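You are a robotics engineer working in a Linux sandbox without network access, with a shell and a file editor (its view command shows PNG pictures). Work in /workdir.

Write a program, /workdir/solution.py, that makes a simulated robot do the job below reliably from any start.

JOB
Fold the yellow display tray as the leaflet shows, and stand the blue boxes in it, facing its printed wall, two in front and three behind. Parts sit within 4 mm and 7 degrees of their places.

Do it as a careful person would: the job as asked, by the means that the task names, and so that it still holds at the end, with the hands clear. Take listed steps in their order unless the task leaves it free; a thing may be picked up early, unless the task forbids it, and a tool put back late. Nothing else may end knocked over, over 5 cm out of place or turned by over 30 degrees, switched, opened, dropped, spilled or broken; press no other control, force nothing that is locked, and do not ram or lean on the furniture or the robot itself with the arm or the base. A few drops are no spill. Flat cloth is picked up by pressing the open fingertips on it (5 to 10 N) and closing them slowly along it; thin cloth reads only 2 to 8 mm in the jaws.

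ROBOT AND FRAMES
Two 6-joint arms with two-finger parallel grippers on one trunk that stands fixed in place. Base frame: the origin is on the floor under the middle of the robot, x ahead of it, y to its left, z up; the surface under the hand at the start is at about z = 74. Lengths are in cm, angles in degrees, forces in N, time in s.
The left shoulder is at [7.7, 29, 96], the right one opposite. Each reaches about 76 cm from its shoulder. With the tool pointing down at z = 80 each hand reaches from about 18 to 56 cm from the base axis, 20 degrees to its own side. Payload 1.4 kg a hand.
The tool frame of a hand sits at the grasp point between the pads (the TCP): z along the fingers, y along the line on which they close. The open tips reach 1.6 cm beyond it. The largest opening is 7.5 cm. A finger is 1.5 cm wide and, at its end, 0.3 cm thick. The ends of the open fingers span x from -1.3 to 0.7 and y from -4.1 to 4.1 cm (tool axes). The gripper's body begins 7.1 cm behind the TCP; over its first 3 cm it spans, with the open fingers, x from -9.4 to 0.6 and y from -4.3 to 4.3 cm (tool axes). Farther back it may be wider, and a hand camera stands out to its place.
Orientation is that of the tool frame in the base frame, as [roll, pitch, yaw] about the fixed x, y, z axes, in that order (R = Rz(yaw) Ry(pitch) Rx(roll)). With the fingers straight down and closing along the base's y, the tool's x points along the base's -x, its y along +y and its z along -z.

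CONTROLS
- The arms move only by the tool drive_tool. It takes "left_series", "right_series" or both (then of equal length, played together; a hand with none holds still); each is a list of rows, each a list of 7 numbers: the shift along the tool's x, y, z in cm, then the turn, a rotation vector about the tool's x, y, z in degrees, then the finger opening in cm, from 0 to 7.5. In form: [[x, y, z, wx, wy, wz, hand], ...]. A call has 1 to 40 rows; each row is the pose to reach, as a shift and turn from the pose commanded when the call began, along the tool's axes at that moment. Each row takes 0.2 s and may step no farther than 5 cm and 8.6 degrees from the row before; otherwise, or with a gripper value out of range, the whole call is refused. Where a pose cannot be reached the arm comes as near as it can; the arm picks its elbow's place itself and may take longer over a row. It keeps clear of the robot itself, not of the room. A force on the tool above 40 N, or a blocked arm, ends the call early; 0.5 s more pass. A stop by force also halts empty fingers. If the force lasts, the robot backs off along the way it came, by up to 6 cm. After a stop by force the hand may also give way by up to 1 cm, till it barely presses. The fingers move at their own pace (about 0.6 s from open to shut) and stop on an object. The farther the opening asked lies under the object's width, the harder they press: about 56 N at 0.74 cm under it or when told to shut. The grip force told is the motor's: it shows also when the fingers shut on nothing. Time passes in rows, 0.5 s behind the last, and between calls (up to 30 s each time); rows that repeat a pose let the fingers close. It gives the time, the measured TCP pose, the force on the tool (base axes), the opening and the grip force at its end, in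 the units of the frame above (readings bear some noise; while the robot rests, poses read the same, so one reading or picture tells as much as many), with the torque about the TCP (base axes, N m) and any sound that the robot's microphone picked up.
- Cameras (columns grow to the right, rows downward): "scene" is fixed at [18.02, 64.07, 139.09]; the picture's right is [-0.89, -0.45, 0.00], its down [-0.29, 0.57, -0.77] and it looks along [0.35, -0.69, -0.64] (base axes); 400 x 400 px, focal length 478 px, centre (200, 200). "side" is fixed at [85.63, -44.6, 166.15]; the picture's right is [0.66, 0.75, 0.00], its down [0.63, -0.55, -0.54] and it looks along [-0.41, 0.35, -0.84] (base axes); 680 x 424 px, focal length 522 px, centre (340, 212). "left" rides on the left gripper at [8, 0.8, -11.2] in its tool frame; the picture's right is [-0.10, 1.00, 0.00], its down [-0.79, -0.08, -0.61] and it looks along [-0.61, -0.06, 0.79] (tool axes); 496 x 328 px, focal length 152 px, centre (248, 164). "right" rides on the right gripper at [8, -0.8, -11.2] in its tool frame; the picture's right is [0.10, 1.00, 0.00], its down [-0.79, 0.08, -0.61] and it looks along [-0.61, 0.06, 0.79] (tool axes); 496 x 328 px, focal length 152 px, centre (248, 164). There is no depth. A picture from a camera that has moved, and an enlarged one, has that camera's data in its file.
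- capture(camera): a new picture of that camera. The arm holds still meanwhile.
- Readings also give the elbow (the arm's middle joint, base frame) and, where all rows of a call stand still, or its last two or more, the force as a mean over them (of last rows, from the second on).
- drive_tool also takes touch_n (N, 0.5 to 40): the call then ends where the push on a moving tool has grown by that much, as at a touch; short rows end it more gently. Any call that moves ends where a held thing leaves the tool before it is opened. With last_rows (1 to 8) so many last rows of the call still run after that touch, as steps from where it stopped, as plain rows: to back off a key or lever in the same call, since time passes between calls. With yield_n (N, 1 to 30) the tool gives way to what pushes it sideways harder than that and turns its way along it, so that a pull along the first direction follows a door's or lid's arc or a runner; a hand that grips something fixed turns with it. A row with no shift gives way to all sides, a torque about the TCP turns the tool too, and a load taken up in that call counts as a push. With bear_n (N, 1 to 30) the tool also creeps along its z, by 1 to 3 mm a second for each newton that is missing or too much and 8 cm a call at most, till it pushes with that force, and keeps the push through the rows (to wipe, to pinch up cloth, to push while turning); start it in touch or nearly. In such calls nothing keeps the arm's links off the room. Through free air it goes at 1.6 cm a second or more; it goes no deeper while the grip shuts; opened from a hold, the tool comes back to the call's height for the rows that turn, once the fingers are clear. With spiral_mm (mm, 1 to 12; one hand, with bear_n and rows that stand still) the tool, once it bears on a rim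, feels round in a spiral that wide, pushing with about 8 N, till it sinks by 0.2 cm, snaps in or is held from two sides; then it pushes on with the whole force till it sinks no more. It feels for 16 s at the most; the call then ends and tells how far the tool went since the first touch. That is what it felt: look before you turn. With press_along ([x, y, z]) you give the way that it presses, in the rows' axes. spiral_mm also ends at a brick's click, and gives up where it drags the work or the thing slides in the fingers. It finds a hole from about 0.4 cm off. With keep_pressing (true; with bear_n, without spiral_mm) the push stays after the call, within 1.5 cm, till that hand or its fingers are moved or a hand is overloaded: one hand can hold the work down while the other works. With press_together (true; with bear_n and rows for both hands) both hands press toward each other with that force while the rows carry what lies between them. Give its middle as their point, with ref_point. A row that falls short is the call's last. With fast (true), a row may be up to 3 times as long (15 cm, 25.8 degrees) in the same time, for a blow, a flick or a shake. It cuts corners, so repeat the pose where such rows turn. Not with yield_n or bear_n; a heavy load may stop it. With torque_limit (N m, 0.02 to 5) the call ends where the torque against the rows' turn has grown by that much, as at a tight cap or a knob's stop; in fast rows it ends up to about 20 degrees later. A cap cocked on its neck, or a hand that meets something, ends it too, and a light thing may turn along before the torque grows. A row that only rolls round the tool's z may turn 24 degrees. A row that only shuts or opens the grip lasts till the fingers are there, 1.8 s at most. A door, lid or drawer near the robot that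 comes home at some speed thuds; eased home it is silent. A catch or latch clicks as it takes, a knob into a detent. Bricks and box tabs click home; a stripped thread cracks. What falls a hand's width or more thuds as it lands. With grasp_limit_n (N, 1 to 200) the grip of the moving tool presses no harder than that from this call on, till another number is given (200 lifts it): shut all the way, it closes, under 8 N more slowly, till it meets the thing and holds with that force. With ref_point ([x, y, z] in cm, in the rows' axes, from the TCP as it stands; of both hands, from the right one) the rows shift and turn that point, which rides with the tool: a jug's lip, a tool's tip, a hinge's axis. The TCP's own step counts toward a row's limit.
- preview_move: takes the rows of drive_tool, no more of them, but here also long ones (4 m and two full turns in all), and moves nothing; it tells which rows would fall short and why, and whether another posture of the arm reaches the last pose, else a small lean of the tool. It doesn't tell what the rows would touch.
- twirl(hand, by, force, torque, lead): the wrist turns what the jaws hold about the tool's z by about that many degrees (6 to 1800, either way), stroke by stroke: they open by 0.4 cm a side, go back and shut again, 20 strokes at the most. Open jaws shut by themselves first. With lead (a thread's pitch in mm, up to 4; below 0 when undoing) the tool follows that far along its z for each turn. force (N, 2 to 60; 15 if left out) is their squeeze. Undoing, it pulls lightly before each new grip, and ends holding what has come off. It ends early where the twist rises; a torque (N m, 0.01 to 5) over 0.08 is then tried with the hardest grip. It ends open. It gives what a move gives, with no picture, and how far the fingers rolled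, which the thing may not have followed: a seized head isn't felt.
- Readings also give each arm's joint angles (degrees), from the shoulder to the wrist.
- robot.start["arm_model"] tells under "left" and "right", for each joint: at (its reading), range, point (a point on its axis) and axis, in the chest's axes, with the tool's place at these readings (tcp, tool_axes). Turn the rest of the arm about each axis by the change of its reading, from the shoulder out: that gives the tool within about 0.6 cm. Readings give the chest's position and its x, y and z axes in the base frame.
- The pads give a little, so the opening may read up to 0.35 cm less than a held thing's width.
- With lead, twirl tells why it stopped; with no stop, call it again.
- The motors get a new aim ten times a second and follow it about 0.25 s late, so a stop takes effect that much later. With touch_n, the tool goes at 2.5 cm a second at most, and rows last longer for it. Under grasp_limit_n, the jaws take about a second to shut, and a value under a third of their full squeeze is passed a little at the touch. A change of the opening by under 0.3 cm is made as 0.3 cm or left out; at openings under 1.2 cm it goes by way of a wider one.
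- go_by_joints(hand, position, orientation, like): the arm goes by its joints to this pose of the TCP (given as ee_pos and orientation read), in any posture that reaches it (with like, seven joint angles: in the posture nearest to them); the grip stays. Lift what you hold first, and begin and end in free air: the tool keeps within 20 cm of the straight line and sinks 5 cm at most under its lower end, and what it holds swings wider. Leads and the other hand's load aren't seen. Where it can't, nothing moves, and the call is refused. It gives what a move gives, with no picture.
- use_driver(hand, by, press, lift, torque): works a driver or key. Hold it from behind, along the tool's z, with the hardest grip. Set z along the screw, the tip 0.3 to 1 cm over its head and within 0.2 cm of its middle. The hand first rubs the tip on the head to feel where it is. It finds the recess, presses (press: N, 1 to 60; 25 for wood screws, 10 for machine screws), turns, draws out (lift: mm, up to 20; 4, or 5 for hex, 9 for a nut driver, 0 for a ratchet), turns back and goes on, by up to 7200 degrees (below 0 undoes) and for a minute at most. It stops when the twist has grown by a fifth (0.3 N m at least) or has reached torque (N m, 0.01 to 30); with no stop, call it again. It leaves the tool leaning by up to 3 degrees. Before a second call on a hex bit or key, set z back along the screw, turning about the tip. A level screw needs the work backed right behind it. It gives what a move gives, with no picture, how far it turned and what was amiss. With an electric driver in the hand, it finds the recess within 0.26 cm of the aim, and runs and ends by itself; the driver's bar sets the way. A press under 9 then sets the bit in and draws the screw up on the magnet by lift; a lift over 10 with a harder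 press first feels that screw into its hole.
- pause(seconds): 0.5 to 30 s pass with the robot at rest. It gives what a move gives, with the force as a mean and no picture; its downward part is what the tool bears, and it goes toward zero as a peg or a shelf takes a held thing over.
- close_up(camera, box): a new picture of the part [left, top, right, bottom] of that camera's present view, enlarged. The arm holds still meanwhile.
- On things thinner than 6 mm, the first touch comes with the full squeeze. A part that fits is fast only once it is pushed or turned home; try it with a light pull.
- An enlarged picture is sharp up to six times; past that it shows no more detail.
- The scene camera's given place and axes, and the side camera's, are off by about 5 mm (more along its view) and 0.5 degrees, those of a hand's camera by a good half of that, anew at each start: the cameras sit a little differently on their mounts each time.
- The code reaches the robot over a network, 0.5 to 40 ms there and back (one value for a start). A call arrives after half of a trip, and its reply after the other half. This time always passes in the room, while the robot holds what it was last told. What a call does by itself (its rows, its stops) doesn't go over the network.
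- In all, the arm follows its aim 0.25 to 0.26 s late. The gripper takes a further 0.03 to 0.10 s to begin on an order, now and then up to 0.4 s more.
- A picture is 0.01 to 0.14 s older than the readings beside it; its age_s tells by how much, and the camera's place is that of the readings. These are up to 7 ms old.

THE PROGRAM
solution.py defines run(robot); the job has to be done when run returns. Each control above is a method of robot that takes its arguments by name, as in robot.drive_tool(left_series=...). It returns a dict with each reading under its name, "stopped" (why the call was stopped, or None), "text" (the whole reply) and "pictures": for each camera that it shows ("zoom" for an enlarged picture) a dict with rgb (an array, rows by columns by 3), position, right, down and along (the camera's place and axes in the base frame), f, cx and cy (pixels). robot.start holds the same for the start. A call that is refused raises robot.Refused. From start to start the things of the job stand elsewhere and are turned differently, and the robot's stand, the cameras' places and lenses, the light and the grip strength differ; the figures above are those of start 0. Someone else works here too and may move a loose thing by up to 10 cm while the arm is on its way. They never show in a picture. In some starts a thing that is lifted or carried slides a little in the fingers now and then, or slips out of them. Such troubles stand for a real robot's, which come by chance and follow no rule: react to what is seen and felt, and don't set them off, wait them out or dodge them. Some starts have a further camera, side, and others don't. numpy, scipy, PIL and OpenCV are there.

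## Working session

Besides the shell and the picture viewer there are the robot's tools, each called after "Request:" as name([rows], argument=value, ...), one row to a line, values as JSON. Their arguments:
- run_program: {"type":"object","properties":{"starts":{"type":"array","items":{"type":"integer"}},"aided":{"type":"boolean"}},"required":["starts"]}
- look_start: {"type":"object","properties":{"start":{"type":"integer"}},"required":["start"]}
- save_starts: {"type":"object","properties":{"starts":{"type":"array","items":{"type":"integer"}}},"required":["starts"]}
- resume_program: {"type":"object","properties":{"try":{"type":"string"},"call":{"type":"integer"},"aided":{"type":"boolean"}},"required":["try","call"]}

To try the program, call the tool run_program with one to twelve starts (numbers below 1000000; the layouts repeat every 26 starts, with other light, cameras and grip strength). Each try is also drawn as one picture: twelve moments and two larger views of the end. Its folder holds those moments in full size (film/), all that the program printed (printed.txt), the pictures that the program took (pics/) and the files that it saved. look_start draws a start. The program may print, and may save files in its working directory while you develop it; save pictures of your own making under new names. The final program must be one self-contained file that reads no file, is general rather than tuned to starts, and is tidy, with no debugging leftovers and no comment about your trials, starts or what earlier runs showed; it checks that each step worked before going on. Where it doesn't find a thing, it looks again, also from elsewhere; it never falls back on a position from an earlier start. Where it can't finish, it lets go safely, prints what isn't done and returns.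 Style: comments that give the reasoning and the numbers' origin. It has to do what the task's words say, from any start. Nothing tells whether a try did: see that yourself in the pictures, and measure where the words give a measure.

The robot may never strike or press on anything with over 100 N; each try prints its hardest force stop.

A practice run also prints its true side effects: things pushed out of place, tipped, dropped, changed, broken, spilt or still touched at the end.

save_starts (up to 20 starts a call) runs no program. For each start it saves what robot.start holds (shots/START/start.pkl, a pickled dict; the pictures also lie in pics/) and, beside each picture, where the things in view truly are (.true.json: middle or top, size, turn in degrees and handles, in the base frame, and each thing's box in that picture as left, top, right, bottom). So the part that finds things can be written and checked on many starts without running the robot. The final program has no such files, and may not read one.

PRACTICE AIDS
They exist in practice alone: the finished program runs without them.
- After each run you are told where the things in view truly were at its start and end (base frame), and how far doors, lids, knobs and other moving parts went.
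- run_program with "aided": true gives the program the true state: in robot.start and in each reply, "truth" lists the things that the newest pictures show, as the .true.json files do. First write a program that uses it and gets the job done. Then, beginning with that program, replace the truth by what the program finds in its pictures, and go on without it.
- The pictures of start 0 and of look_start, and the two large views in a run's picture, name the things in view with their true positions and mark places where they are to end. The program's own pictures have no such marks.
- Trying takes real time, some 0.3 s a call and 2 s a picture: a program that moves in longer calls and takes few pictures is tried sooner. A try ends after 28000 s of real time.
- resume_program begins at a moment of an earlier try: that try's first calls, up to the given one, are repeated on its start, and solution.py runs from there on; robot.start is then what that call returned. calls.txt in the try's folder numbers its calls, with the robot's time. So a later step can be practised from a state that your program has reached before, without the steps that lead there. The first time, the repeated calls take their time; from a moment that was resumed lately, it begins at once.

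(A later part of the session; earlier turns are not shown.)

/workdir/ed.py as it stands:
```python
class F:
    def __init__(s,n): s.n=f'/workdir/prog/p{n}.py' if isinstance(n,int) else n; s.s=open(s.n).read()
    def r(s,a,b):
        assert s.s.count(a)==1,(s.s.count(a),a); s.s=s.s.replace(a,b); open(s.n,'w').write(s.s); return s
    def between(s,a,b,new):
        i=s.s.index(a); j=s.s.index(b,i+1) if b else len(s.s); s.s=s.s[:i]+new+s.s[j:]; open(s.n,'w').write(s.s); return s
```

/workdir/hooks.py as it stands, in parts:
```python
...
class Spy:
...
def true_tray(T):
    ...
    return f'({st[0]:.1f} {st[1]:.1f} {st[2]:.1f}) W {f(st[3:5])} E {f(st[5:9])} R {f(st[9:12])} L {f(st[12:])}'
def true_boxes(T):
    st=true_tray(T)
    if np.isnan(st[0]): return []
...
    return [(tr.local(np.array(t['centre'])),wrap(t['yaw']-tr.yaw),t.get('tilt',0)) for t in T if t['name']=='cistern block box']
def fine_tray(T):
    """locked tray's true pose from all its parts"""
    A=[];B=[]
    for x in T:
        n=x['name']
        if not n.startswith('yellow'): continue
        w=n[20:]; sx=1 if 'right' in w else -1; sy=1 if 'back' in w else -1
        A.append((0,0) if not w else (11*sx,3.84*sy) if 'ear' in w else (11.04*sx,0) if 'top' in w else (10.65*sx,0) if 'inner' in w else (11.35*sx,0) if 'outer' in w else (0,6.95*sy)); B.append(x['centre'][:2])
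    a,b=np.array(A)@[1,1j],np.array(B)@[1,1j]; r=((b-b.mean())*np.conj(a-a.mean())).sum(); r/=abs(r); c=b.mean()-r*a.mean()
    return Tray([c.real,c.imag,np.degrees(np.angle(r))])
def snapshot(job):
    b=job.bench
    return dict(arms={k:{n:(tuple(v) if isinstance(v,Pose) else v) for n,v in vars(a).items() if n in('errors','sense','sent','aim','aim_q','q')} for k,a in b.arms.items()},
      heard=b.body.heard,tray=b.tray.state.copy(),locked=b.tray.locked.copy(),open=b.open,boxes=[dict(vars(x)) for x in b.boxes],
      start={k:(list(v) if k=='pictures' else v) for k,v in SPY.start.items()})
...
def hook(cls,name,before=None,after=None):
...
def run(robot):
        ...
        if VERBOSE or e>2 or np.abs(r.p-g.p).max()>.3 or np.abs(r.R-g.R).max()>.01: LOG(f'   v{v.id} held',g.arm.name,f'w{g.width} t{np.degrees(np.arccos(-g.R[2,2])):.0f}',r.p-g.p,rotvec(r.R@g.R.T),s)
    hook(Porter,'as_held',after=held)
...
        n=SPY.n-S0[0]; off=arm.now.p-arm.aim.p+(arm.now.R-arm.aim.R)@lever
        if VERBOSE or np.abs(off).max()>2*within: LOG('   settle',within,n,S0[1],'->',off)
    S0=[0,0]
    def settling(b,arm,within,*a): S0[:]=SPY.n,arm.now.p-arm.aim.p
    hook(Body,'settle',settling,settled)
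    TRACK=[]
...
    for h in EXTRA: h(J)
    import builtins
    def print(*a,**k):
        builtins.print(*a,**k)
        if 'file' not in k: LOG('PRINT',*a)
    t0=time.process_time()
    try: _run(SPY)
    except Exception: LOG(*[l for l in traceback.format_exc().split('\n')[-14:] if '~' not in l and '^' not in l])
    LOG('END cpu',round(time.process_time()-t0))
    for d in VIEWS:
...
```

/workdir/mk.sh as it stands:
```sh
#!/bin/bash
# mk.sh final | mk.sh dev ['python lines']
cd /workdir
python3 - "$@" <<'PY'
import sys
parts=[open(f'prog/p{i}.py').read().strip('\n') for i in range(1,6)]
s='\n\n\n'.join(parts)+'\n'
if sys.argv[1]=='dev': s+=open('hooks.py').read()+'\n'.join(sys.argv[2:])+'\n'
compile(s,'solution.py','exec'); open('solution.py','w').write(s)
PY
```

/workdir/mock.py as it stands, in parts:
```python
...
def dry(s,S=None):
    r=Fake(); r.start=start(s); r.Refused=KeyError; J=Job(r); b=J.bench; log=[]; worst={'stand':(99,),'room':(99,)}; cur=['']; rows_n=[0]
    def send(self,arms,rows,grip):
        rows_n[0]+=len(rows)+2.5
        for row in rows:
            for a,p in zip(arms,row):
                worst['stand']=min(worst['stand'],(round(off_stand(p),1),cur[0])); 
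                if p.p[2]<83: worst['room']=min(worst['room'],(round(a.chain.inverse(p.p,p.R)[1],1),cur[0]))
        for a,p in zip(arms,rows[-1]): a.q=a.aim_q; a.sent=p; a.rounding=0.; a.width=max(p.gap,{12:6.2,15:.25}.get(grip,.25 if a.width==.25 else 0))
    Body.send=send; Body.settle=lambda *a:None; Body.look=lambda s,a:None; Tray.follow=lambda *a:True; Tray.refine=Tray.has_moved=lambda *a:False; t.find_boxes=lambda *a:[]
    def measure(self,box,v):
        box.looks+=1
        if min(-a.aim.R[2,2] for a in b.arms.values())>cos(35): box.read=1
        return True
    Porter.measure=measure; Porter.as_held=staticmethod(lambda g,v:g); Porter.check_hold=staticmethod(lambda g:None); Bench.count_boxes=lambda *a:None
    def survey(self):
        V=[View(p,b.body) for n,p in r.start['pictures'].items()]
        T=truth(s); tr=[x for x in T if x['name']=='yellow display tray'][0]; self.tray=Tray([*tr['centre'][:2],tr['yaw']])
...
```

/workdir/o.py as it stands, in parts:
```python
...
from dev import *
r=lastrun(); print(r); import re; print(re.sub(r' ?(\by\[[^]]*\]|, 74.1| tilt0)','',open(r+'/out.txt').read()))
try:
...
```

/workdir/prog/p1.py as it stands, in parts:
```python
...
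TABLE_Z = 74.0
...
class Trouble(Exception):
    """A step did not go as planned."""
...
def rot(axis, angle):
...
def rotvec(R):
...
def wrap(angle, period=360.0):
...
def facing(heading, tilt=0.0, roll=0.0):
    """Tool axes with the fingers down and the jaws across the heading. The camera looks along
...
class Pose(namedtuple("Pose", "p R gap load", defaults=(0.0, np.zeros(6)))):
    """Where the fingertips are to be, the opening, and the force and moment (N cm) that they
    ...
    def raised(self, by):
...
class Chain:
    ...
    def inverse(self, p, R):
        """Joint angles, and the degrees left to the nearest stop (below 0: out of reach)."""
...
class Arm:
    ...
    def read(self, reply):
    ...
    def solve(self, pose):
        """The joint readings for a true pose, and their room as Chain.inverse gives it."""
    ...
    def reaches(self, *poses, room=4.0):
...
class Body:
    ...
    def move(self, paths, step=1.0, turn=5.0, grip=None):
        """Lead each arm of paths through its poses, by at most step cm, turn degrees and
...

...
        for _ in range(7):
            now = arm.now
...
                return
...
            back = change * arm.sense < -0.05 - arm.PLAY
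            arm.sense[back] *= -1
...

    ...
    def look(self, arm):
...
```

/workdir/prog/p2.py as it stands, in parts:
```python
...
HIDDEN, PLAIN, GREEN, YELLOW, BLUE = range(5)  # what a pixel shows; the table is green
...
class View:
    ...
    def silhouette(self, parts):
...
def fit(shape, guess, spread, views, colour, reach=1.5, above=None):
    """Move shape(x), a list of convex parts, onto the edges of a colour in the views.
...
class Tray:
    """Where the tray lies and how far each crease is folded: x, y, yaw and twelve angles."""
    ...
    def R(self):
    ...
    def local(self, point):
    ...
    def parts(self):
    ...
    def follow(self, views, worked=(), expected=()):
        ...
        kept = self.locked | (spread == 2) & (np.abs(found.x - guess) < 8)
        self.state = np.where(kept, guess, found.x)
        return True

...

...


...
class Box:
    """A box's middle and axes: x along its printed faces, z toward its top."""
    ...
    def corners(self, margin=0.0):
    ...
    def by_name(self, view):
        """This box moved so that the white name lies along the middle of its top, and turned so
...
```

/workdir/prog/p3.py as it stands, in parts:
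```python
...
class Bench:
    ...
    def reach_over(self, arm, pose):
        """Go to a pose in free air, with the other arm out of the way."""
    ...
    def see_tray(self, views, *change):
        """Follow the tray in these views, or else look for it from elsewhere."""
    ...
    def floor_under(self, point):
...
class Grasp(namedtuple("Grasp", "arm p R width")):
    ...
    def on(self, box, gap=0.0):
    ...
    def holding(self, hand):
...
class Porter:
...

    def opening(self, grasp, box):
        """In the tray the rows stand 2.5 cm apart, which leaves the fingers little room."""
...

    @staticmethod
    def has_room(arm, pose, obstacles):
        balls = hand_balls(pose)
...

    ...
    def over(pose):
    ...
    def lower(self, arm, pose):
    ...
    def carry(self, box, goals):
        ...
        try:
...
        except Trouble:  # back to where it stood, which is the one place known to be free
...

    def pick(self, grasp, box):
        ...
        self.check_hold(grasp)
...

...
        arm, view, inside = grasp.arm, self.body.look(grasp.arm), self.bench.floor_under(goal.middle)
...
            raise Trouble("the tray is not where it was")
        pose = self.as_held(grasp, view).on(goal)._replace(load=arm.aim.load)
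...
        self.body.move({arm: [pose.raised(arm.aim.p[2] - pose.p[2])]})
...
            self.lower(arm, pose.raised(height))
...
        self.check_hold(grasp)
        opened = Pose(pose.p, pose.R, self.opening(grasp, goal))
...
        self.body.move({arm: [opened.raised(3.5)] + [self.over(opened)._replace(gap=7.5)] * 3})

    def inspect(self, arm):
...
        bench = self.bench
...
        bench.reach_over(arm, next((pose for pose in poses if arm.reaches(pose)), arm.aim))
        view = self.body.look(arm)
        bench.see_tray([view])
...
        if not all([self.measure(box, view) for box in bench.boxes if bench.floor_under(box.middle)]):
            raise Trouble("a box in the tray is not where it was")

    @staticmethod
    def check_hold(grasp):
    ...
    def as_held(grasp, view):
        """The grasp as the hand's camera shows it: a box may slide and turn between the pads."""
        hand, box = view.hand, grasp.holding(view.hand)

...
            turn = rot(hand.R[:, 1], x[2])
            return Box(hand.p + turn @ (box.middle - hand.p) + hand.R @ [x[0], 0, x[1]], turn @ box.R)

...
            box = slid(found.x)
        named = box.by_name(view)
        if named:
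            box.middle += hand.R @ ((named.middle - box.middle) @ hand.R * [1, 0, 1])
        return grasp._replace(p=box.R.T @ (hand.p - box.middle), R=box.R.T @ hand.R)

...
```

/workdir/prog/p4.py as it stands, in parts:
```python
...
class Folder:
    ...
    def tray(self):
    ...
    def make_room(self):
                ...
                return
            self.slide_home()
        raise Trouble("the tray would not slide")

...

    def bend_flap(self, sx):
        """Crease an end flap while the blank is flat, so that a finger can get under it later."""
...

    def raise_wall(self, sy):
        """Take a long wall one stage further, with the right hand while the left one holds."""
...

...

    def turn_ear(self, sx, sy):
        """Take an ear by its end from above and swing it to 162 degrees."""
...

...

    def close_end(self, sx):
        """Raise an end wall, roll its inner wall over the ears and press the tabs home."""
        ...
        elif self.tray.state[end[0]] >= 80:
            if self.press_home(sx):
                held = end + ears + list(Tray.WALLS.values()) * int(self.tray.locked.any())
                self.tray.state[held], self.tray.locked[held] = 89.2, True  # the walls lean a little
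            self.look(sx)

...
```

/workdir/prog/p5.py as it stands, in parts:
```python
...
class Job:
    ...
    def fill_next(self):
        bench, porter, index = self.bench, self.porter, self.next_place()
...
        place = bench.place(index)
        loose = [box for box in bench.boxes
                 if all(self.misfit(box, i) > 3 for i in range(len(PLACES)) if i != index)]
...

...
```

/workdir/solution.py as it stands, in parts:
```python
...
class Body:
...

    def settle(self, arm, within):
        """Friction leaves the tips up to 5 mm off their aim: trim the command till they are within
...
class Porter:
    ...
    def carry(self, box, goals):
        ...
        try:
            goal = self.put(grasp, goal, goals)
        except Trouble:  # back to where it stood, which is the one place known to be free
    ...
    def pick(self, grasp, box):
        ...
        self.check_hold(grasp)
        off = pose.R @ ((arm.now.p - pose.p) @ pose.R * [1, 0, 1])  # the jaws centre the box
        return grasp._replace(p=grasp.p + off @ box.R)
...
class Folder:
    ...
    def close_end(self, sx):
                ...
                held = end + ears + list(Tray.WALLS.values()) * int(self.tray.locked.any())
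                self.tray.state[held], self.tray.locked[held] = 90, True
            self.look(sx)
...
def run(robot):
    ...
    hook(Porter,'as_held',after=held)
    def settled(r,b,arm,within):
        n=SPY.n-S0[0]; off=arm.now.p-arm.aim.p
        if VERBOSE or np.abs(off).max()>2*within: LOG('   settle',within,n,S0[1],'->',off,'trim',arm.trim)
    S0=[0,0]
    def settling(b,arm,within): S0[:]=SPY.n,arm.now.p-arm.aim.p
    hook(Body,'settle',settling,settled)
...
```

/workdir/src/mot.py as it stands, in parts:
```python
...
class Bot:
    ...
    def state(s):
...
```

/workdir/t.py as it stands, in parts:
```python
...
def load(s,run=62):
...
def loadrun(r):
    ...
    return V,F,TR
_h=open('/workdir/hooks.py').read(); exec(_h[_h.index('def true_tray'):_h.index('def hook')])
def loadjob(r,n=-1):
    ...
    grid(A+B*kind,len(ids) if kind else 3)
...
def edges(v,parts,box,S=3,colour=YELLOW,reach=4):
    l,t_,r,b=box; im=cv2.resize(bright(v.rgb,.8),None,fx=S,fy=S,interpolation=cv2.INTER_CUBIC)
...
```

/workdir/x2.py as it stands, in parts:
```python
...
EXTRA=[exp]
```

```bash
cd /workdir && export OMP_NUM_THREADS=1 OPENBLAS_NUM_THREADS=1 && python3 - <<'E'
from ed import F
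f=F(1)
f.between('''    def settle(self, arm, within):''','''            back = change''','''    def settle(self, arm, within, lever=np.zeros(3)):
        """Friction leaves the hand some millimetres off its aim: trim the command till the tips, or
        a point at this lever from them, are within so many cm. A joint that has to turn back gets
        only part of the lead that its friction needs, so that it creeps up and does not hunt."""
        for _ in range(7):
            now = arm.now
            miss = arm.aim.p - now.p + (arm.aim.R - now.R) @ lever
            if not within < np.abs(miss).max() < 1.2:
                return
            change = arm.solve(now._replace(p=now.p + miss))[0] - arm.solve(now)[0]
''')
f=F(3)
f.between('''        off = pose.R @ ((arm.now.p - pose.p)''','''    @staticmethod
    def check_hold''','''        hand = arm.now  # the jaws centre and square the box; the rest of their error stays in the hold
        off = pose.R @ ((hand.p - pose.p) @ pose.R * [1, 0, 1])
        return grasp._replace(p=grasp.p + off @ box.R, R=grasp.R @ rot(Y, rotvec(pose.R.T @ hand.R)[1]))

    def put(self, grasp, goal):
        """Set down a box that is held over its goal. It is let go just as it touches: pressed
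        against the floor, it would jump aside."""
        arm, view, inside = grasp.arm, self.body.look(grasp.arm), self.bench.floor_under(goal.middle)
        if inside and self.bench.tray.has_moved(view):
            raise Trouble("the tray is not where it was")
        pose = self.as_held(grasp, view).on(goal)._replace(load=arm.aim.load)
        foot = (goal.middle * [1, 1, 0] + TABLE_Z * Z - pose.p) @ pose.R
        self.body.move({arm: [pose.raised(arm.aim.p[2] - pose.p[2])]})
        for height, within in ((0.9, 0.15), (0.15, 0.08)) if inside else ((0.9, 0.4), (0.1, 0.25)):
            self.lower(arm, pose.raised(height))
            self.body.settle(arm, within, foot)
        self.check_hold(grasp)
        opened = Pose(pose.p, pose.R, self.opening(grasp, goal))
        self.body.move({arm: [arm.aim._replace(gap=opened.gap)] * 3})
        self.body.move({arm: [opened.raised(3.5)] + [self.over(opened)._replace(gap=7.5)] * 3})

    def inspect(self, arm):
        """Measure the tray and the boxes in it in one picture that shows its whole rim, so that
        the camera's own errors cancel."""
        bench = self.bench
        poses = (bench.tray.pose(arm.sx, Pose(np.array([0, 2.3 - tilt / 17, 12]), facing(90, tilt), 7.5))
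                 for tilt in range(0, 41, 5))
        bench.reach_over(arm, next((pose for pose in poses if arm.reaches(pose)), arm.aim))
        view = self.body.look(arm)
        bench.see_tray([view])
        bench.tray.refine(view)
        if not all([self.measure(box, view) for box in bench.boxes if bench.floor_under(box.middle)]):
            raise Trouble("a box in the tray is not where it was")

''')
f.r("goal = self.put(grasp, goal, goals)","self.put(grasp, goal)")
f.between('''        hand, box = view.hand, grasp.holding(view.hand)''','''        return grasp._replace(p=box.R.T''','''        hand, box = view.hand, grasp.holding(view.hand)

        def slid(x, box=box):
            turn = rot(hand.R[:, 1], x[2])
            return Box(hand.p + turn @ (box.middle - hand.p) + hand.R @ [x[0], 0, x[1]], turn @ box.R)

        found = fit(lambda x: [slid(x).corners()], np.zeros(3), [0.5, 0.5, 5], [view], BLUE)
        if found.share > 0.6 and np.abs(slid(found.x).corners() - box.corners()).max() > 0.6:
            box = slid(found.x)
        named = box.by_name(view)
        if named:
            box.middle += hand.R @ ((named.middle - box.middle) @ hand.R * [1, 0, 1])
''')
f=F(2)
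f.r('''        self.state = np.where(kept, guess, found.x)
        return True
''','''        self.state = np.where(kept, guess, found.x)
        return True

    def refine(self, view):
        """Fit the closed tray to a view of its whole rim, whose size corrects the camera's height."""
        x = fit(lambda x: [p + x[3] * Z for p in Tray(np.r_[x[:3], self.state[3:]]).parts()],
                np.r_[self.state[:3], 0], [1, 1, 3, 0.3], [view], YELLOW, 0.8).x
        self.state[:3], view.origin = x[:3], view.origin - x[3] * Z

    def has_moved(self, view):
        """Whether a view shows the table within the tray's outline, a few pixels from its rim."""
        within = view.kind[cv2.erode(view.silhouette(self.parts()), np.ones((9, 9))) > 0]
        return (within == GREEN).sum() > 0.02 * (within != HIDDEN).sum()
''')
F(4).r("self.tray.locked[held] = 90, True","self.tray.locked[held] = 89.2, True  # the walls lean a little")
F(5).r('''        place = bench.place(index)
        loose =''','''        if not any(box.placings for box in bench.boxes):
            porter.inspect(bench.arms[-1])
        place = bench.place(index)
        loose =''')
f=F('hooks.py')
f.r("def settled(r,b,arm,within):","def settled(r,b,arm,within,lever=np.zeros(3)):").r("off=arm.now.p-arm.aim.p\n","off=arm.now.p-arm.aim.p+(arm.now.R-arm.aim.R)@lever\n").r("def settling(b,arm,within):","def settling(b,arm,within,*a):").r(",off,'trim',arm.trim)",",off)")
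f.r("    for h in EXTRA: h(J)\n","""    TRACK=[]
    def sent(r,b,arms,rows,grip):
        for a in arms:
            if not a.aim.load.any(): TRACK.append((SPY.n,a.sx,a.aim_q.copy(),a.chain.inverse(a.sent.p,a.sent.R)[0],a.sense.copy(),a.q+a.PLAY*a.sense,a.aim.p[2],a.width))
    hook(Body,'send',after=sent); STATES['track']=TRACK
    for h in EXTRA: h(J)
""")
s=open('t.py').read(); i=s.index('def fine_tray'); j=s.index('def edges')
f.between("def true_boxes(T):","def snapshot","""def true_boxes(T):
    st=true_tray(T)
    if np.isnan(st[0]): return []
    tr=fine_tray(T) if np.nanmax(np.abs(st[3:]-90))<3 else Tray(st[:3])
    return [(tr.local(np.array(t['centre'])),wrap(t['yaw']-tr.yaw),t.get('tilt',0)) for t in T if t['name']=='cistern block box']
"""+s[i:s.index('def fine_boxes')])
open('t.py','w').write(s[:i]+'fine_boxes=true_boxes\n'+s[j:])
F('mock.py').r("Tray.follow=lambda *a:True;","Tray.follow=lambda *a:True; Tray.refine=Tray.has_moved=lambda *a:False;")
E
python3 - <<'E'
from t import *
V,F,TR=loadrun('074_start0')
for f in F:
    i=f['views'][0]
    if i in (9,12,21,29,32,38,45):
        v=V[i]; out=[]
        for d in [(0,0,0),(.8,0,0),(-.8,0,0),(0,1,0),(0,-1,0),(0,3,0),(0,-3,0),(0,7,0),(0,-7,0),(0,0,6)]:
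            tr=Tray(f['state']); tr.state[3:]=89.2; tr.state[:3]+=d
            w=v.kind[cv2.erode(v.silhouette(tr.parts()), np.ones((9, 9))) > 0]; o=v.kind[cv2.dilate(v.silhouette(tr.parts()), np.ones((9, 9))) < cv2.dilate(v.silhouette(tr.parts()), np.ones((25, 25)))]
            out.append(f'{100*(w==GREEN).sum()/(w!=HIDDEN).sum():.1f}/{100*(o==YELLOW).sum()/(o!=HIDDEN).sum():.0f}')
        print(i,*out)
E
python3 mock.py 0 1 2 3
```

```text
9 0.0/0 3.4/2 0.9/1 0.0/7 0.0/0 0.0/59 1.3/0 0.0/65 2.8/0 0.2/2
12 0.0/0 2.5/0 1.6/2 0.0/21 3.7/0 0.0/41 21.2/0 0.0/33 51.1/5 2.2/2
21 0.0/0 2.0/0 1.6/0 0.0/0 0.0/0 0.3/4 0.0/3 0.6/19 0.0/8 0.9/0
29 0.0/0 1.8/0 1.7/0 0.0/0 0.0/0 0.3/3 0.0/3 0.5/19 0.0/8 0.7/0
32 0.0/0 3.8/5 1.1/2 0.1/0 0.0/22 0.1/0 0.0/32 0.1/2 0.1/37 1.0/10
38 0.0/0 3.7/2 1.5/2 0.0/0 0.0/21 0.0/0 0.0/31 0.0/2 0.1/36 1.3/10
45 0.0/0 2.4/0 4.0/8 0.0/5 0.0/0 1.0/20 0.0/5 3.7/23 0.0/4 1.7/1
0 5s 733s | r0(46,-30)>(53,-34) SLIDE l30(43,27)>(60,24) r0(38,-33)>(38,-44) END r0(53,-34)>T l0(60,24)>T l0(54,29)>T r0(38,-44)>T r42(68,-26)>(53,-28) r0(53,-28)>T
1 6s 764s | r0(39,-26)>(52,-38) l0(37,23)>(29,30) SLIDE l0(50,31)>(20,32) r0(48,-29)>(44,-44) END r30(60,-25)>(53,-26) r0(53,-26)>T l0(29,30)>T l0(20,32)>T r0(52,-38)>T r0(44,-44)>T
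2 5s 729s | r0(41,-24)>(53,-34) l0(36,28)>(29,30) SLIDE r15(50,-22)>(58,-24) END r0(58,-24)>T l0(29,30)>T l0(52,39)>T r0(53,-34)>T r42(67,-24)>(53,-26) r0(53,-26)>T
3 5s 732s | r0(40,-24)>(52,-36) r0(32,-21)>(24,-32) SLIDE l0(45,35)>(29,32) END r0(56,-25)>T r0(24,-32)>T l0(29,32)>T r0(52,-36)>T l30(65,30)>(53,30) l0(53,30)>T
```

```bash
cd /workdir && export OMP_NUM_THREADS=1 OPENBLAS_NUM_THREADS=1 && python3 - <<'E'
from ed import F
F(2).between('''        """Whether a view shows the table within''','''def blank_in_camera''','''        """Whether a view shows table well within the tray's outline, or card well beyond it."""
        outline = self.silhouette(self.parts())
        within = view_of(cv2.erode(outline, np.ones((9, 9))) > 0)
        return 0


''')
F(2).between('''        outline = self.silhouette(self.parts())''','''def blank_in_camera''','''        mask, shown = view.silhouette(self.parts()), view.kind != HIDDEN
        near, far = (cv2.dilate(mask, np.ones((size, size))) for size in (9, 25))
        within = view.kind[shown & (cv2.erode(mask, np.ones((9, 9))) > 0)]
        beyond = view.kind[shown & (near < far)]
        return (within == GREEN).sum() > 0.012 * len(within) or (beyond == YELLOW).sum() > 0.07 * len(beyond)


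''')
E
python3 mock.py 6 && ./mk.sh dev 'MAXGO=5' 'MAXCARRY=20'
```

```text
6 6s 749s | l30(44,21)>(62,24) SLIDE l30(53,26)>(59,13) r0(46,-37)>(52,-36) r0(34,-33)>(34,-44) END l0(59,13)>T l0(62,24)>T r0(52,-36)>T r0(34,-44)>T r42(68,-28)>(53,-29) r0(53,-29)>T
```

Request:
run_program(starts=[3,6,10,12], aided=true)

```text
start 3: the program ran to its end; ended at 1233 s after 728 calls; force stops 0; side effects: none; picture: runs/075_start3/film.png
truly, at the start (base frame, cm): yellow display tray middle [51.3, 6.8, 74.1], turned -95.0 degrees; cistern block box middle [45.1, 34.7, 78.1], turned -70.0 degrees; cistern block box middle [64.8, 29.8, 78.1], turned -99.0 degrees; cistern block box middle [31.7, -21.3, 78.1], turned -93.0 degrees; cistern block box middle [40.1, -23.6, 78.1], turned -92.0 degrees; cistern block box middle [55.9, -25.4, 78.1], turned -69.0 degrees; yellow display tray left front ear middle [43.2, 21.7, 74.1], turned to 0.0 degrees (shut 90.0, open 0.0); yellow display tray left wall top middle [52.8, 23.8, 74.1], turned to 0.0 degrees (shut 90.0, open 0.0); yellow display tray left outer wall middle [52.5, 20.8, 74.1], turned to 0.0 degrees (shut 90.0, open 0.0); yellow display tray left inner wall middle [53.1, 26.7, 74.1], turned to 0.0 degrees (shut 90.0, open 0.0); yellow display tray front wall middle [41.8, 7.7, 74.1], turned to 0.0 degrees (shut 90.0, open 0.0); yellow display tray left back ear middle [61.9, 20.0, 74.1], turned to 0.0 degrees (shut 90.0, open 0.0); yellow display tray back wall middle [60.8, 6.0, 74.1], turned to 0.0 degrees (shut 90.0, open 0.0); yellow display tray right front ear middle [40.6, -6.3, 74.1], turned to 0.0 degrees (shut 90.0, open 0.0); yellow display tray right outer wall middle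 [50.0, -7.1, 74.1], turned to 0.0 degrees (shut 90.0, open 0.0); yellow display tray right wall top middle [49.8, -10.1, 74.1], turned to 0.0 degrees (shut 90.0, open 0.0)
truly, at the end (base frame, cm): yellow display tray middle [34.9, -3.1, 74.1], turned -102.0 degrees; cistern block box middle [28.7, 32.5, 78.1], turned 6.0 degrees; cistern block box middle [64.8, 29.8, 78.1], turned -99.0 degrees; cistern block box middle [31.2, -44.3, 78.1], turned 151.0 degrees; cistern block box middle [51.1, -36.7, 78.1], turned 171.0 degrees; cistern block box middle [36.5, -11.0, 78.4], turned -101.0 degrees; yellow display tray back wall middle [41.7, -4.5, 76.8], turned to 89.5 degrees (shut 90.0, open 0.0); yellow display tray left wall top middle [37.1, 7.7, 79.5], turned to 90.3 degrees (shut 90.0, open 0.0); yellow display tray right wall top middle [32.7, -13.9, 79.5], turned to 88.8 degrees (shut 90.0, open 0.0); yellow display tray front wall middle [28.1, -1.7, 76.8], turned to 89.5 degrees (shut 90.0, open 0.0); yellow display tray left inner wall middle [37.0, 7.4, 76.8], turned to 88.9 degrees (shut 90.0, open 0.0); yellow display tray left back ear middle [40.9, 6.9, 76.7], turned to 89.6 degrees (shut 90.0, open 0.0); yellow display tray right inner wall middle [32.7, -13.5, 76.9], turned to 90.4 degrees (shut 90.0, open 0.0); yellow display tray left outer wall middle [37.2, 8.1, 76.8], turned to 89.5 degrees (shut 90.0, open 0.0); yellow display tray right back ear middle [36.4, -14.6, 76.7], turned to 89.6 degrees (shut 90.0, open 0.0); yellow display tray right outer wall middle [32.6, -14.2, 76.8], turned to 89.5 degrees (shut 90.0, open 0.0)
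truly, parts that move: yellow display tray left front ear turns from 90 (shut) to 0 (open) degrees: 0 at the start, -77.2 to 162.7 on the way, 89.6 at the end; yellow display tray left wall top turns from 90 (shut) to 0 (open) degrees: 0 at the start, 0 to 98 on the way, 90.3 at the end; yellow display tray left outer wall turns from 90 (shut) to 0 (open) degrees: 0 at the start, -0.1 to 90.6 on the way, 89.5 at the end; yellow display tray left inner wall turns from 90 (shut) to 0 (open) degrees: 0 at the start, 0 to 105.6 on the way, 88.9 at the end; yellow display tray front wall turns from 90 (shut) to 0 (open) degrees: 0 at the start, 0 to 160.8 on the way, 89.5 at the end; yellow display tray left back ear turns from 90 (shut) to 0 (open) degrees: 0 at the start, -38.4 to 155.3 on the way, 89.6 at the end; yellow display tray back wall turns from 90 (shut) to 0 (open) degrees: 0 at the start, 0 to 150 on the way, 89.5 at the end; yellow display tray right front ear turns from 90 (shut) to 0 (open) degrees: 0 at the start, -77.2 to 161.8 on the way, 89.6 at the end

start 6: the program ran to its end; ended at 1093 s after 582 calls; force stops 1, the hardest at 40 N; side effects: cistern is still touched; picture: runs/075_start6/film.png
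truly, at the start (base frame, cm): yellow display tray middle [52.0, -7.4, 74.1], turned -105.0 degrees; cistern block box middle [44.0, 20.8, 78.1], turned -111.0 degrees; cistern block box middle [53.2, 25.6, 78.1], turned -13.0 degrees; cistern block box middle [33.6, -32.7, 78.1], turned -56.0 degrees; cistern block box middle [46.0, -36.8, 78.1], turned -70.0 degrees; cistern block box middle [67.5, -28.4, 78.1], turned -135.0 degrees; yellow display tray right front ear middle [39.2, -18.5, 74.1], turned to 0.0 degrees (shut 90.0, open 0.0); yellow display tray right wall top middle [47.5, -23.8, 74.1], turned to 0.0 degrees (shut 90.0, open 0.0); yellow display tray right inner wall middle [46.7, -26.6, 74.1], turned to 0.0 degrees (shut 90.0, open 0.0); yellow display tray right outer wall middle [48.3, -20.9, 74.1], turned to 0.0 degrees (shut 90.0, open 0.0); yellow display tray front wall middle [42.8, -4.9, 74.1], turned to 0.0 degrees (shut 90.0, open 0.0); yellow display tray right back ear middle [57.3, -23.5, 74.1], turned to 0.0 degrees (shut 90.0, open 0.0); yellow display tray back wall middle [61.2, -10.0, 74.1], turned to 0.0 degrees (shut 90.0, open 0.0); yellow display tray left front ear middle [46.6, 8.6, 74.1], turned to 0.0 degrees (shut 90.0, open 0.0); yellow display tray left outer wall middle [55.7, 6.1, 74.1], turned to 0.0 degrees (shut 90.0, open 0.0); yellow display tray left wall top middle [56.5, 9.0, 74.1], turned to 0.0 degrees (shut 90.0, open 0.0)
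truly, at the end (base frame, cm): yellow display tray middle [36.9, -1.3, 74.1], turned -97.0 degrees; cistern block box middle [62.2, 21.4, 78.1], turned -8.0 degrees; cistern block box middle [60.6, 12.9, 79.6], turned -19.0 degrees; cistern block box middle [32.8, -43.2, 78.1], turned 152.0 degrees; cistern block box middle [46.4, -43.2, 78.1], turned 161.0 degrees; cistern block box middle [67.5, -28.4, 78.1], turned -135.0 degrees; yellow display tray left back ear middle [42.0, 9.2, 76.7], turned to 89.6 degrees (shut 90.0, open 0.0); yellow display tray left wall top middle [38.2, 9.6, 79.5], turned to 89.6 degrees (shut 90.0, open 0.0); yellow display tray left outer wall middle [38.2, 10.0, 76.8], turned to 89.5 degrees (shut 90.0, open 0.0); yellow display tray back wall middle [43.7, -2.1, 76.8], turned to 89.4 degrees (shut 90.0, open 0.0); yellow display tray left inner wall middle [38.1, 9.3, 76.8], turned to 89.6 degrees (shut 90.0, open 0.0); yellow display tray left front ear middle [34.4, 10.1, 76.7], turned to 89.6 degrees (shut 90.0, open 0.0); yellow display tray right wall top middle [35.5, -12.2, 79.5], turned to 88.8 degrees (shut 90.0, open 0.0); yellow display tray right outer wall middle [35.5, -12.6, 76.8], turned to 89.5 degrees (shut 90.0, open 0.0); yellow display tray right front ear middle [31.7, -11.8, 76.7], turned to 89.6 degrees (shut 90.0, open 0.0); tray leaflet middle [82.6, -9.2, 87.3], turned -91.0 degrees
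truly, parts that move: yellow display tray right front ear turns from 90 (shut) to 0 (open) degrees: 0 at the start, -76.5 to 161.9 on the way, 89.6 at the end; yellow display tray right wall top turns from 90 (shut) to 0 (open) degrees: 0 at the start, -0.1 to 93.7 on the way, 88.8 at the end; yellow display tray right inner wall turns from 90 (shut) to 0 (open) degrees: 0 at the start, 0 to 105.9 on the way, 90.4 at the end; yellow display tray right outer wall turns from 90 (shut) to 0 (open) degrees: 0 at the start, -0.1 to 90.5 on the way, 89.5 at the end; yellow display tray front wall turns from 90 (shut) to 0 (open) degrees: 0 at the start, 0 to 160.6 on the way, 89.4 at the end; yellow display tray right back ear turns from 90 (shut) to 0 (open) degrees: 0 at the start, -58.6 to 157.2 on the way, 89.6 at the end; yellow display tray back wall turns from 90 (shut) to 0 (open) degrees: 0 at the start, 0 to 156.1 on the way, 89.4 at the end; yellow display tray left front ear turns from 90 (shut) to 0 (open) degrees: 0 at the start, -76.5 to 162.2 on the way, 89.6 at the end
raising a long wall: stopped in row 10 (left hand): the force on the tool passed its limit at 40 N (the readings are from after the stop); the commanded pose is now the measured one; looking again
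standing the boxes in the tray: the tray is not where it was; looking again
standing the boxes in the tray: the tray is not where it was; looking again
standing the boxes in the tray: the tray is not where it was; looking again
standing the boxes in the tray: the tray is not where it was; looking again
standing the boxes in the tray: the tray is not where it was; looking again

start 10: the program ran to its end; ended at 1745 s after 977 calls; force stops 2, the hardest at 40 N; side effects: none; picture: runs/075_start10/film.png
truly, at the start (base frame, cm): yellow display tray middle [53.0, -4.7, 74.1], turned -117.0 degrees; cistern block box middle [43.9, 22.9, 78.1], turned -110.0 degrees; cistern block box middle [57.2, 20.5, 78.1], turned -28.0 degrees; cistern block box middle [31.0, -31.5, 78.1], turned -55.0 degrees; cistern block box middle [44.2, -43.0, 78.1], turned -163.0 degrees; cistern block box middle [69.8, -29.5, 78.1], turned -62.0 degrees; yellow display tray right front ear middle [38.2, -13.1, 74.1], turned to 0.0 degrees (shut 90.0, open 0.0); yellow display tray right inner wall middle [44.0, -22.5, 74.2], turned to 0.0 degrees (shut 90.0, open 0.0); yellow display tray right wall top middle [45.4, -19.9, 74.1], turned to 0.0 degrees (shut 90.0, open 0.0); yellow display tray right outer wall middle [46.7, -17.2, 74.1], turned to 0.0 degrees (shut 90.0, open 0.0); yellow display tray front wall middle [44.5, -0.4, 74.1], turned to 0.0 degrees (shut 90.0, open 0.0); yellow display tray left front ear middle [50.9, 12.1, 74.2], turned to 0.0 degrees (shut 90.0, open 0.0); yellow display tray right back ear middle [55.1, -21.5, 74.1], turned to 0.0 degrees (shut 90.0, open 0.0); yellow display tray left outer wall middle [59.3, 7.8,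 74.2], turned to 0.0 degrees (shut 90.0, open 0.0); yellow display tray left wall top middle [60.6, 10.4, 74.2], turned to 0.0 degrees (shut 90.0, open 0.0); yellow display tray left inner wall middle [62.0, 13.1, 74.2], turned to 0.0 degrees (shut 90.0, open 0.0)
truly, at the end (base frame, cm): yellow display tray middle [38.6, -1.3, 74.1], turned -89.0 degrees; cistern block box middle [41.7, -8.0, 78.4], turned -87.0 degrees; cistern block box middle [41.9, -2.5, 78.4], turned -91.0 degrees; cistern block box middle [35.3, 2.2, 78.4], turned -90.0 degrees; cistern block box middle [35.6, -4.6, 78.4], turned -89.0 degrees; cistern block box middle [41.5, 6.2, 78.4], turned -80.0 degrees; yellow display tray right wall top middle [38.9, -12.3, 79.5], turned to 88.7 degrees (shut 90.0, open 0.0); yellow display tray right front ear middle [35.0, -12.3, 76.7], turned to 89.6 degrees (shut 90.0, open 0.0); yellow display tray right outer wall middle [38.9, -12.6, 76.8], turned to 89.5 degrees (shut 90.0, open 0.0); yellow display tray right inner wall middle [38.8, -11.9, 76.9], turned to 90.5 degrees (shut 90.0, open 0.0); yellow display tray left wall top middle [38.4, 9.8, 79.5], turned to 88.1 degrees (shut 90.0, open 0.0); yellow display tray right back ear middle [42.7, -12.2, 76.7], turned to 89.6 degrees (shut 90.0, open 0.0); yellow display tray left front ear middle [34.6, 9.7, 76.7], turned to 89.6 degrees (shut 90.0, open 0.0); yellow display tray left outer wall middle [38.4, 10.1, 76.8], turned to 89.5 degrees (shut 90.0, open 0.0); yellow display tray left inner wall middle [38.4, 9.4, 76.9], turned to 91.1 degrees (shut 90.0, open 0.0); yellow display tray left back ear middle [42.2, 9.8, 76.7], turned to 89.6 degrees (shut 90.0, open 0.0)
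truly, parts that move: yellow display tray right front ear turns from 90 (shut) to 0 (open) degrees: 0 at the start, -77 to 161.2 on the way, 89.6 at the end; yellow display tray right inner wall turns from 90 (shut) to 0 (open) degrees: 0 at the start, 0 to 108.8 on the way, 90.5 at the end; yellow display tray right wall top turns from 90 (shut) to 0 (open) degrees: 0 at the start, -0.3 to 95.9 on the way, 88.7 at the end; yellow display tray right outer wall turns from 90 (shut) to 0 (open) degrees: 0 at the start, -0.1 to 91.1 on the way, 89.5 at the end; yellow display tray front wall turns from 90 (shut) to 0 (open) degrees: 0 at the start, 0 to 160.7 on the way, 89.5 at the end; yellow display tray left front ear turns from 90 (shut) to 0 (open) degrees: 0 at the start, -77 to 161.3 on the way, 89.6 at the end; yellow display tray right back ear turns from 90 (shut) to 0 (open) degrees: 0 at the start, -39.9 to 150.2 on the way, 89.6 at the end; yellow display tray left outer wall turns from 90 (shut) to 0 (open) degrees: 0 at the start, -0.1 to 90.5 on the way, 89.5 at the end
raising a long wall: stopped in row 21 (left hand): the force on the tool passed its limit at 40 N (the readings are from after the stop); the commanded pose is now the measured one; looking again
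raising a long wall: stopped in row 15 (left hand): the force on the tool passed its limit at 40 N (the readings are from after the stop); the commanded pose is now the measured one; looking again
standing the boxes in the tray: a box is not in the jaws; looking again
Not done: only 2 boxes were found

start 12: the program ran to its end; ended at 1545 s after 900 calls; force stops 0; side effects: none; picture: runs/075_start12/film.png
truly, at the start (base frame, cm): yellow display tray middle [48.8, 3.7, 74.1], turned -94.0 degrees; cistern block box middle [35.1, 37.4, 78.1], turned 41.0 degrees; cistern block box middle [55.3, 34.0, 78.1], turned 24.0 degrees; cistern block box middle [35.5, -25.0, 78.1], turned -111.0 degrees; cistern block box middle [35.8, -16.1, 78.1], turned -93.0 degrees; cistern block box middle [62.0, -18.5, 78.1], turned -91.0 degrees; yellow display tray right front ear middle [38.5, -9.7, 74.1], turned to 0.0 degrees (shut 90.0, open 0.0); yellow display tray left front ear middle [40.3, 18.4, 74.1], turned to 0.0 degrees (shut 90.0, open 0.0); yellow display tray front wall middle [39.3, 4.4, 74.1], turned to 0.0 degrees (shut 90.0, open 0.0); yellow display tray left outer wall middle [49.7, 17.7, 74.1], turned to 0.0 degrees (shut 90.0, open 0.0); yellow display tray right outer wall middle [47.9, -10.2, 74.1], turned to 0.0 degrees (shut 90.0, open 0.0); yellow display tray left wall top middle [49.9, 20.7, 74.1], turned to 0.0 degrees (shut 90.0, open 0.0); yellow display tray right wall top middle [47.7, -13.2, 74.1], turned to 0.0 degrees (shut 90.0, open 0.0); yellow display tray left inner wall middle [50.1, 23.6, 74.1], turned to 0.0 degrees (shut 90.0, open 0.0); yellow display tray right inner wall middle [47.5, -16.1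, 74.1], turned to 0.0 degrees (shut 90.0, open 0.0); yellow display tray left back ear middle [59.2, 17.1, 74.1], turned to 0.0 degrees (shut 90.0, open 0.0)
truly, at the end (base frame, cm): yellow display tray middle [35.3, -4.7, 74.1], turned -97.0 degrees; cistern block box middle [36.6, 38.7, 76.7], turned 135.0 degrees; cistern block box middle [55.3, 34.0, 78.1], turned 24.0 degrees; cistern block box middle [38.2, -5.1, 78.4], turned -99.0 degrees; cistern block box middle [34.8, -45.1, 78.1], turned 154.0 degrees; cistern block box middle [38.1, -10.9, 78.4], turned -92.0 degrees; yellow display tray back wall middle [42.2, -5.6, 76.8], turned to 89.5 degrees (shut 90.0, open 0.0); yellow display tray left wall top middle [36.7, 6.3, 79.5], turned to 88.6 degrees (shut 90.0, open 0.0); yellow display tray right wall top middle [33.9, -15.6, 79.5], turned to 88.7 degrees (shut 90.0, open 0.0); yellow display tray front wall middle [28.4, -3.8, 76.8], turned to 89.5 degrees (shut 90.0, open 0.0); yellow display tray left inner wall middle [36.7, 5.9, 76.9], turned to 90.6 degrees (shut 90.0, open 0.0); yellow display tray left back ear middle [40.5, 5.7, 76.7], turned to 89.6 degrees (shut 90.0, open 0.0); yellow display tray right inner wall middle [33.9, -15.2, 76.9], turned to 90.5 degrees (shut 90.0, open 0.0); yellow display tray left outer wall middle [36.8, 6.6, 76.8], turned to 89.5 degrees (shut 90.0, open 0.0); yellow display tray right back ear middle [37.7, -16.1, 76.7], turned to 89.6 degrees (shut 90.0, open 0.0); yellow display tray right outer wall middle [33.8, -15.9, 76.8], turned to 89.5 degrees (shut 90.0, open 0.0)
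truly, parts that move: yellow display tray right front ear turns from 90 (shut) to 0 (open) degrees: 0 at the start, -77.5 to 162.2 on the way, 89.6 at the end; yellow display tray left front ear turns from 90 (shut) to 0 (open) degrees: 0 at the start, -77.5 to 161.8 on the way, 89.6 at the end; yellow display tray front wall turns from 90 (shut) to 0 (open) degrees: 0 at the start, 0 to 160.8 on the way, 89.5 at the end; yellow display tray left outer wall turns from 90 (shut) to 0 (open) degrees: 0 at the start, 0 to 90.6 on the way, 89.5 at the end; yellow display tray right outer wall turns from 90 (shut) to 0 (open) degrees: 0 at the start, -0.1 to 90.8 on the way, 89.5 at the end; yellow display tray left wall top turns from 90 (shut) to 0 (open) degrees: 0 at the start, -0.2 to 98.1 on the way, 88.6 at the end; yellow display tray right wall top turns from 90 (shut) to 0 (open) degrees: 0 at the start, -0.3 to 93.2 on the way, 88.7 at the end; yellow display tray left inner wall turns from 90 (shut) to 0 (open) degrees: 0 at the start, 0 to 105.9 on the way, 90.6 at the end
standing the boxes in the tray: the tray is not where it was; looking again
standing the boxes in the tray: a box is not where it was; looking again
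standing the boxes in the tray: something is in the hand's way; looking again
```

```bash
cd /workdir; cat > lg.py <<'E'
"""compact log: lg.py RUN f (fold part) | b (box part)"""
import sys,glob,re
for d in sorted(glob.glob(f'runs/{sys.argv[1]}*')):
    L=open(d+'/out.txt').read().split('\n'); last=max([i for i,l in enumerate(L) if 'press_home' in l or 'close_end' in l] or [len(L)])
    print('==',d[5:])
    if sys.argv[2]=='f':
        out=[]; cur=None
        for l in L[:last+3]:
            w=l.split()
            if len(w)<3: continue
            if w[2] in('slide_home','bend_flap','raise_wall','turn_ear','close_end','press_home','carry'):
                cur=w[2:]; out.append({'slide_home':'S','bend_flap':'F','raise_wall':'W','turn_ear':'E','close_end':'C','press_home':'P','carry':'b'}[w[2]]+(f'@{w[0]}' if len(sys.argv)>3 else ''))
            elif w[3:4]==['see'] and cur:
                g=lambda k,i:w[w.index(k)+1+i]
                if cur[0]=='raise_wall': out[-1]+=':'+g('W',cur[1]=='1')
                elif cur[0]=='bend_flap': out[-1]+=':'+g('R' if cur[1]=='1' else 'L',2)
                elif cur[0]=='turn_ear': out[-1]+=':'+g('E',2*(cur[1]!='1')+(cur[2]=='1'))
                elif cur[0]=='close_end': out[-1]+=':'+g('R' if cur[1]=='1' else 'L',0)
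            elif w[2]=='true': out[-1]+='?'
            elif w[2] in('STOP','TEXT') or 'FAIL' in l or w[2]=='PRINT' and 'stopped' not in l: out.append(f'[{w[0]} '+' '.join(w[2:])[:70]+']')
        print(*out,'| at',L[last].split()[:2] if last<len(L) else '')
    else:
        for l in L[last+3:]:
            l=re.sub(r' W 89 89 E.*L 89 89 89','',l); l=re.sub(r'\s+',' ',l).replace('[ ','[').replace('measure True ','m ').replace('standing the boxes in the tray: ','')
            w=l.split()
            if len(w)>2 and 'LET GO' not in l: print(w[0],*w[2:])
E
python3 lg.py 075 f; python3 lg.py 075_start3 b | head -30 | cut -c1-110
```

```text
== 075_start10
S b b S b F:20 F:20 W:9 W:27 W:68 W:84 W:88 W:12 W:24 W:34 W [236 STOP stopped in row 21 (left hand): the force on the tool passed its l]:34? S S S W [297 STOP stopped in row 15 (left hand): the force on the tool passed its l] b W:61 W:84 W:91 E:84 E:84 E:85 E:84 C:92 P? C:93 P C:91 P b | at ['516', '1008']
== 075_start12
S b b S F:22 F:22 W:13 W:29 W:67 W:88 W:12 W:26 W:62 W:84 W:91 E:85 E:84 E:85 E:84 C:91 P C:91 P b | at ['329', '660']
== 075_start3
S b b S b F:20 F:21 W:15 W:30 W:69 W:87 W:13 W:26 W:36 W:61 W:84 W:91 E:85 E:84 E:84 E:84 C:93 P C:91 P b | at ['357', '721']
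== 075_start6
S b S b b b F:19 F:22 W:3 W:14 W:29 W:67 W:85 W:90? W [225 STOP stopped in row 10 (left hand): the force on the tool passed its l]:12?:12?:12? W:29 W:66 W:84 W:91 E:85 E:84 E:85 E:84 C:91 P C:91 P b | at ['413', '806']
== 075_start3
398 v74 m [6.4 2.85] -1.2 r4.8 true [6.55 2.93] -0.7
398 carry [39.1 -7.4 4.3 y-95 r4.8]
400 v75 m [6.53 2.96] -1.1 r5.8 true [6.55 2.93] -0.6
406 v76 held right w3.6 t0 [0.22 -0. 0.12] [-0. -9.36 -0. ] err [-0.48 0.14 -0.05] true tilt 1
422 v77 m [7.43 2.93] -0.9 r6.5 true [7.55 3. ] 0.3
422 carry [39.2 -8.5 4.3 y-95 r6.5]
424 v78 m [7.58 2.98] -0.2 r7.2 true [7.55 3. ] 0.4
430 v79 held right w3.6 t0 [0.27 0. 0.17] [-0. -7.91 -0. ] err [-0.35 -0.07 -0.13] true tilt 0
445 v80 m [7.61 2.97] -0.5 r8.2 true [7.67 2.99] -0.2
445 carry [39.0 -8.7 4.3 y-95 r8.2]
447 v81 m [7.79 3.03] -0.8 r9.2 true [7.67 2.99] -0.2
453 v82 held right w3.6 t0 [0.58 -0. 0.14] [-0. -8.79 -0. ] err [-0.39 -0.05 -0.07] true tilt 1
467 v83 m [7.66 3.15] -0.6 r10.2 true [7.73 3.18] -0.4
467 carry [39.0 -9.1 4.3 y-96 r10.2]
469 v84 m [7.75 3.18] -0.4 r11.2 true [7.73 3.18] -0.5
475 v85 held right w3.6 t0 [0.03 0. 0.15] [-0. -8.34 -0. ] err [0.06 -0.13 -0.1 ] true tilt 0
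492 v86 m [6.97 3.32] -0.7 r12.0 true [7.05 3.37] 0.3
492 carry [39.0 -8.7 4.3 y-96 r12.0]
494 v87 m [7.11 3.37] -0.6 r13.0 true [7.05 3.38] 0.2
500 v88 held right w3.6 t0 [0.05 0. 0.15] [-0. -7.7 0. ] err [-0.15 0.09 -0.2 ] true tilt 0
515 v89 m [7.51 2.79] 1.2 r14.0 true [7.61 2.89] 2.2
515 carry [38.5 -9.2 4.3 y-94 r14.0]
517 v90 m [7.75 2.85] 1.8 r14.7 true [7.6 2.89] 2.2
523 v91 held right w3.6 t0 [0.13 0. 0.11] [-0. -8.62 -0. ] err [-0.07 -0.01 -0.04] true tilt 0
537 v92 m [7.23 3.03] -0.6 r15.7 true [7.32 3.08] 0.5
537 carry [38.7 -9.1 4.3 y-96 r15.7]
539 v93 m [7.36 3.06] -0.4 r16.5 true [7.32 3.08] 0.5
545 v94 held right w3.6 t0 [0.3 -0. 0.14] [-0. -9.36 -0. ] err [-0.46 -0.17 -0.07] true tilt 0
561 v95 m [7.63 3.29] 0.2 r17.5 true [7.68 3.35] 1.0
```

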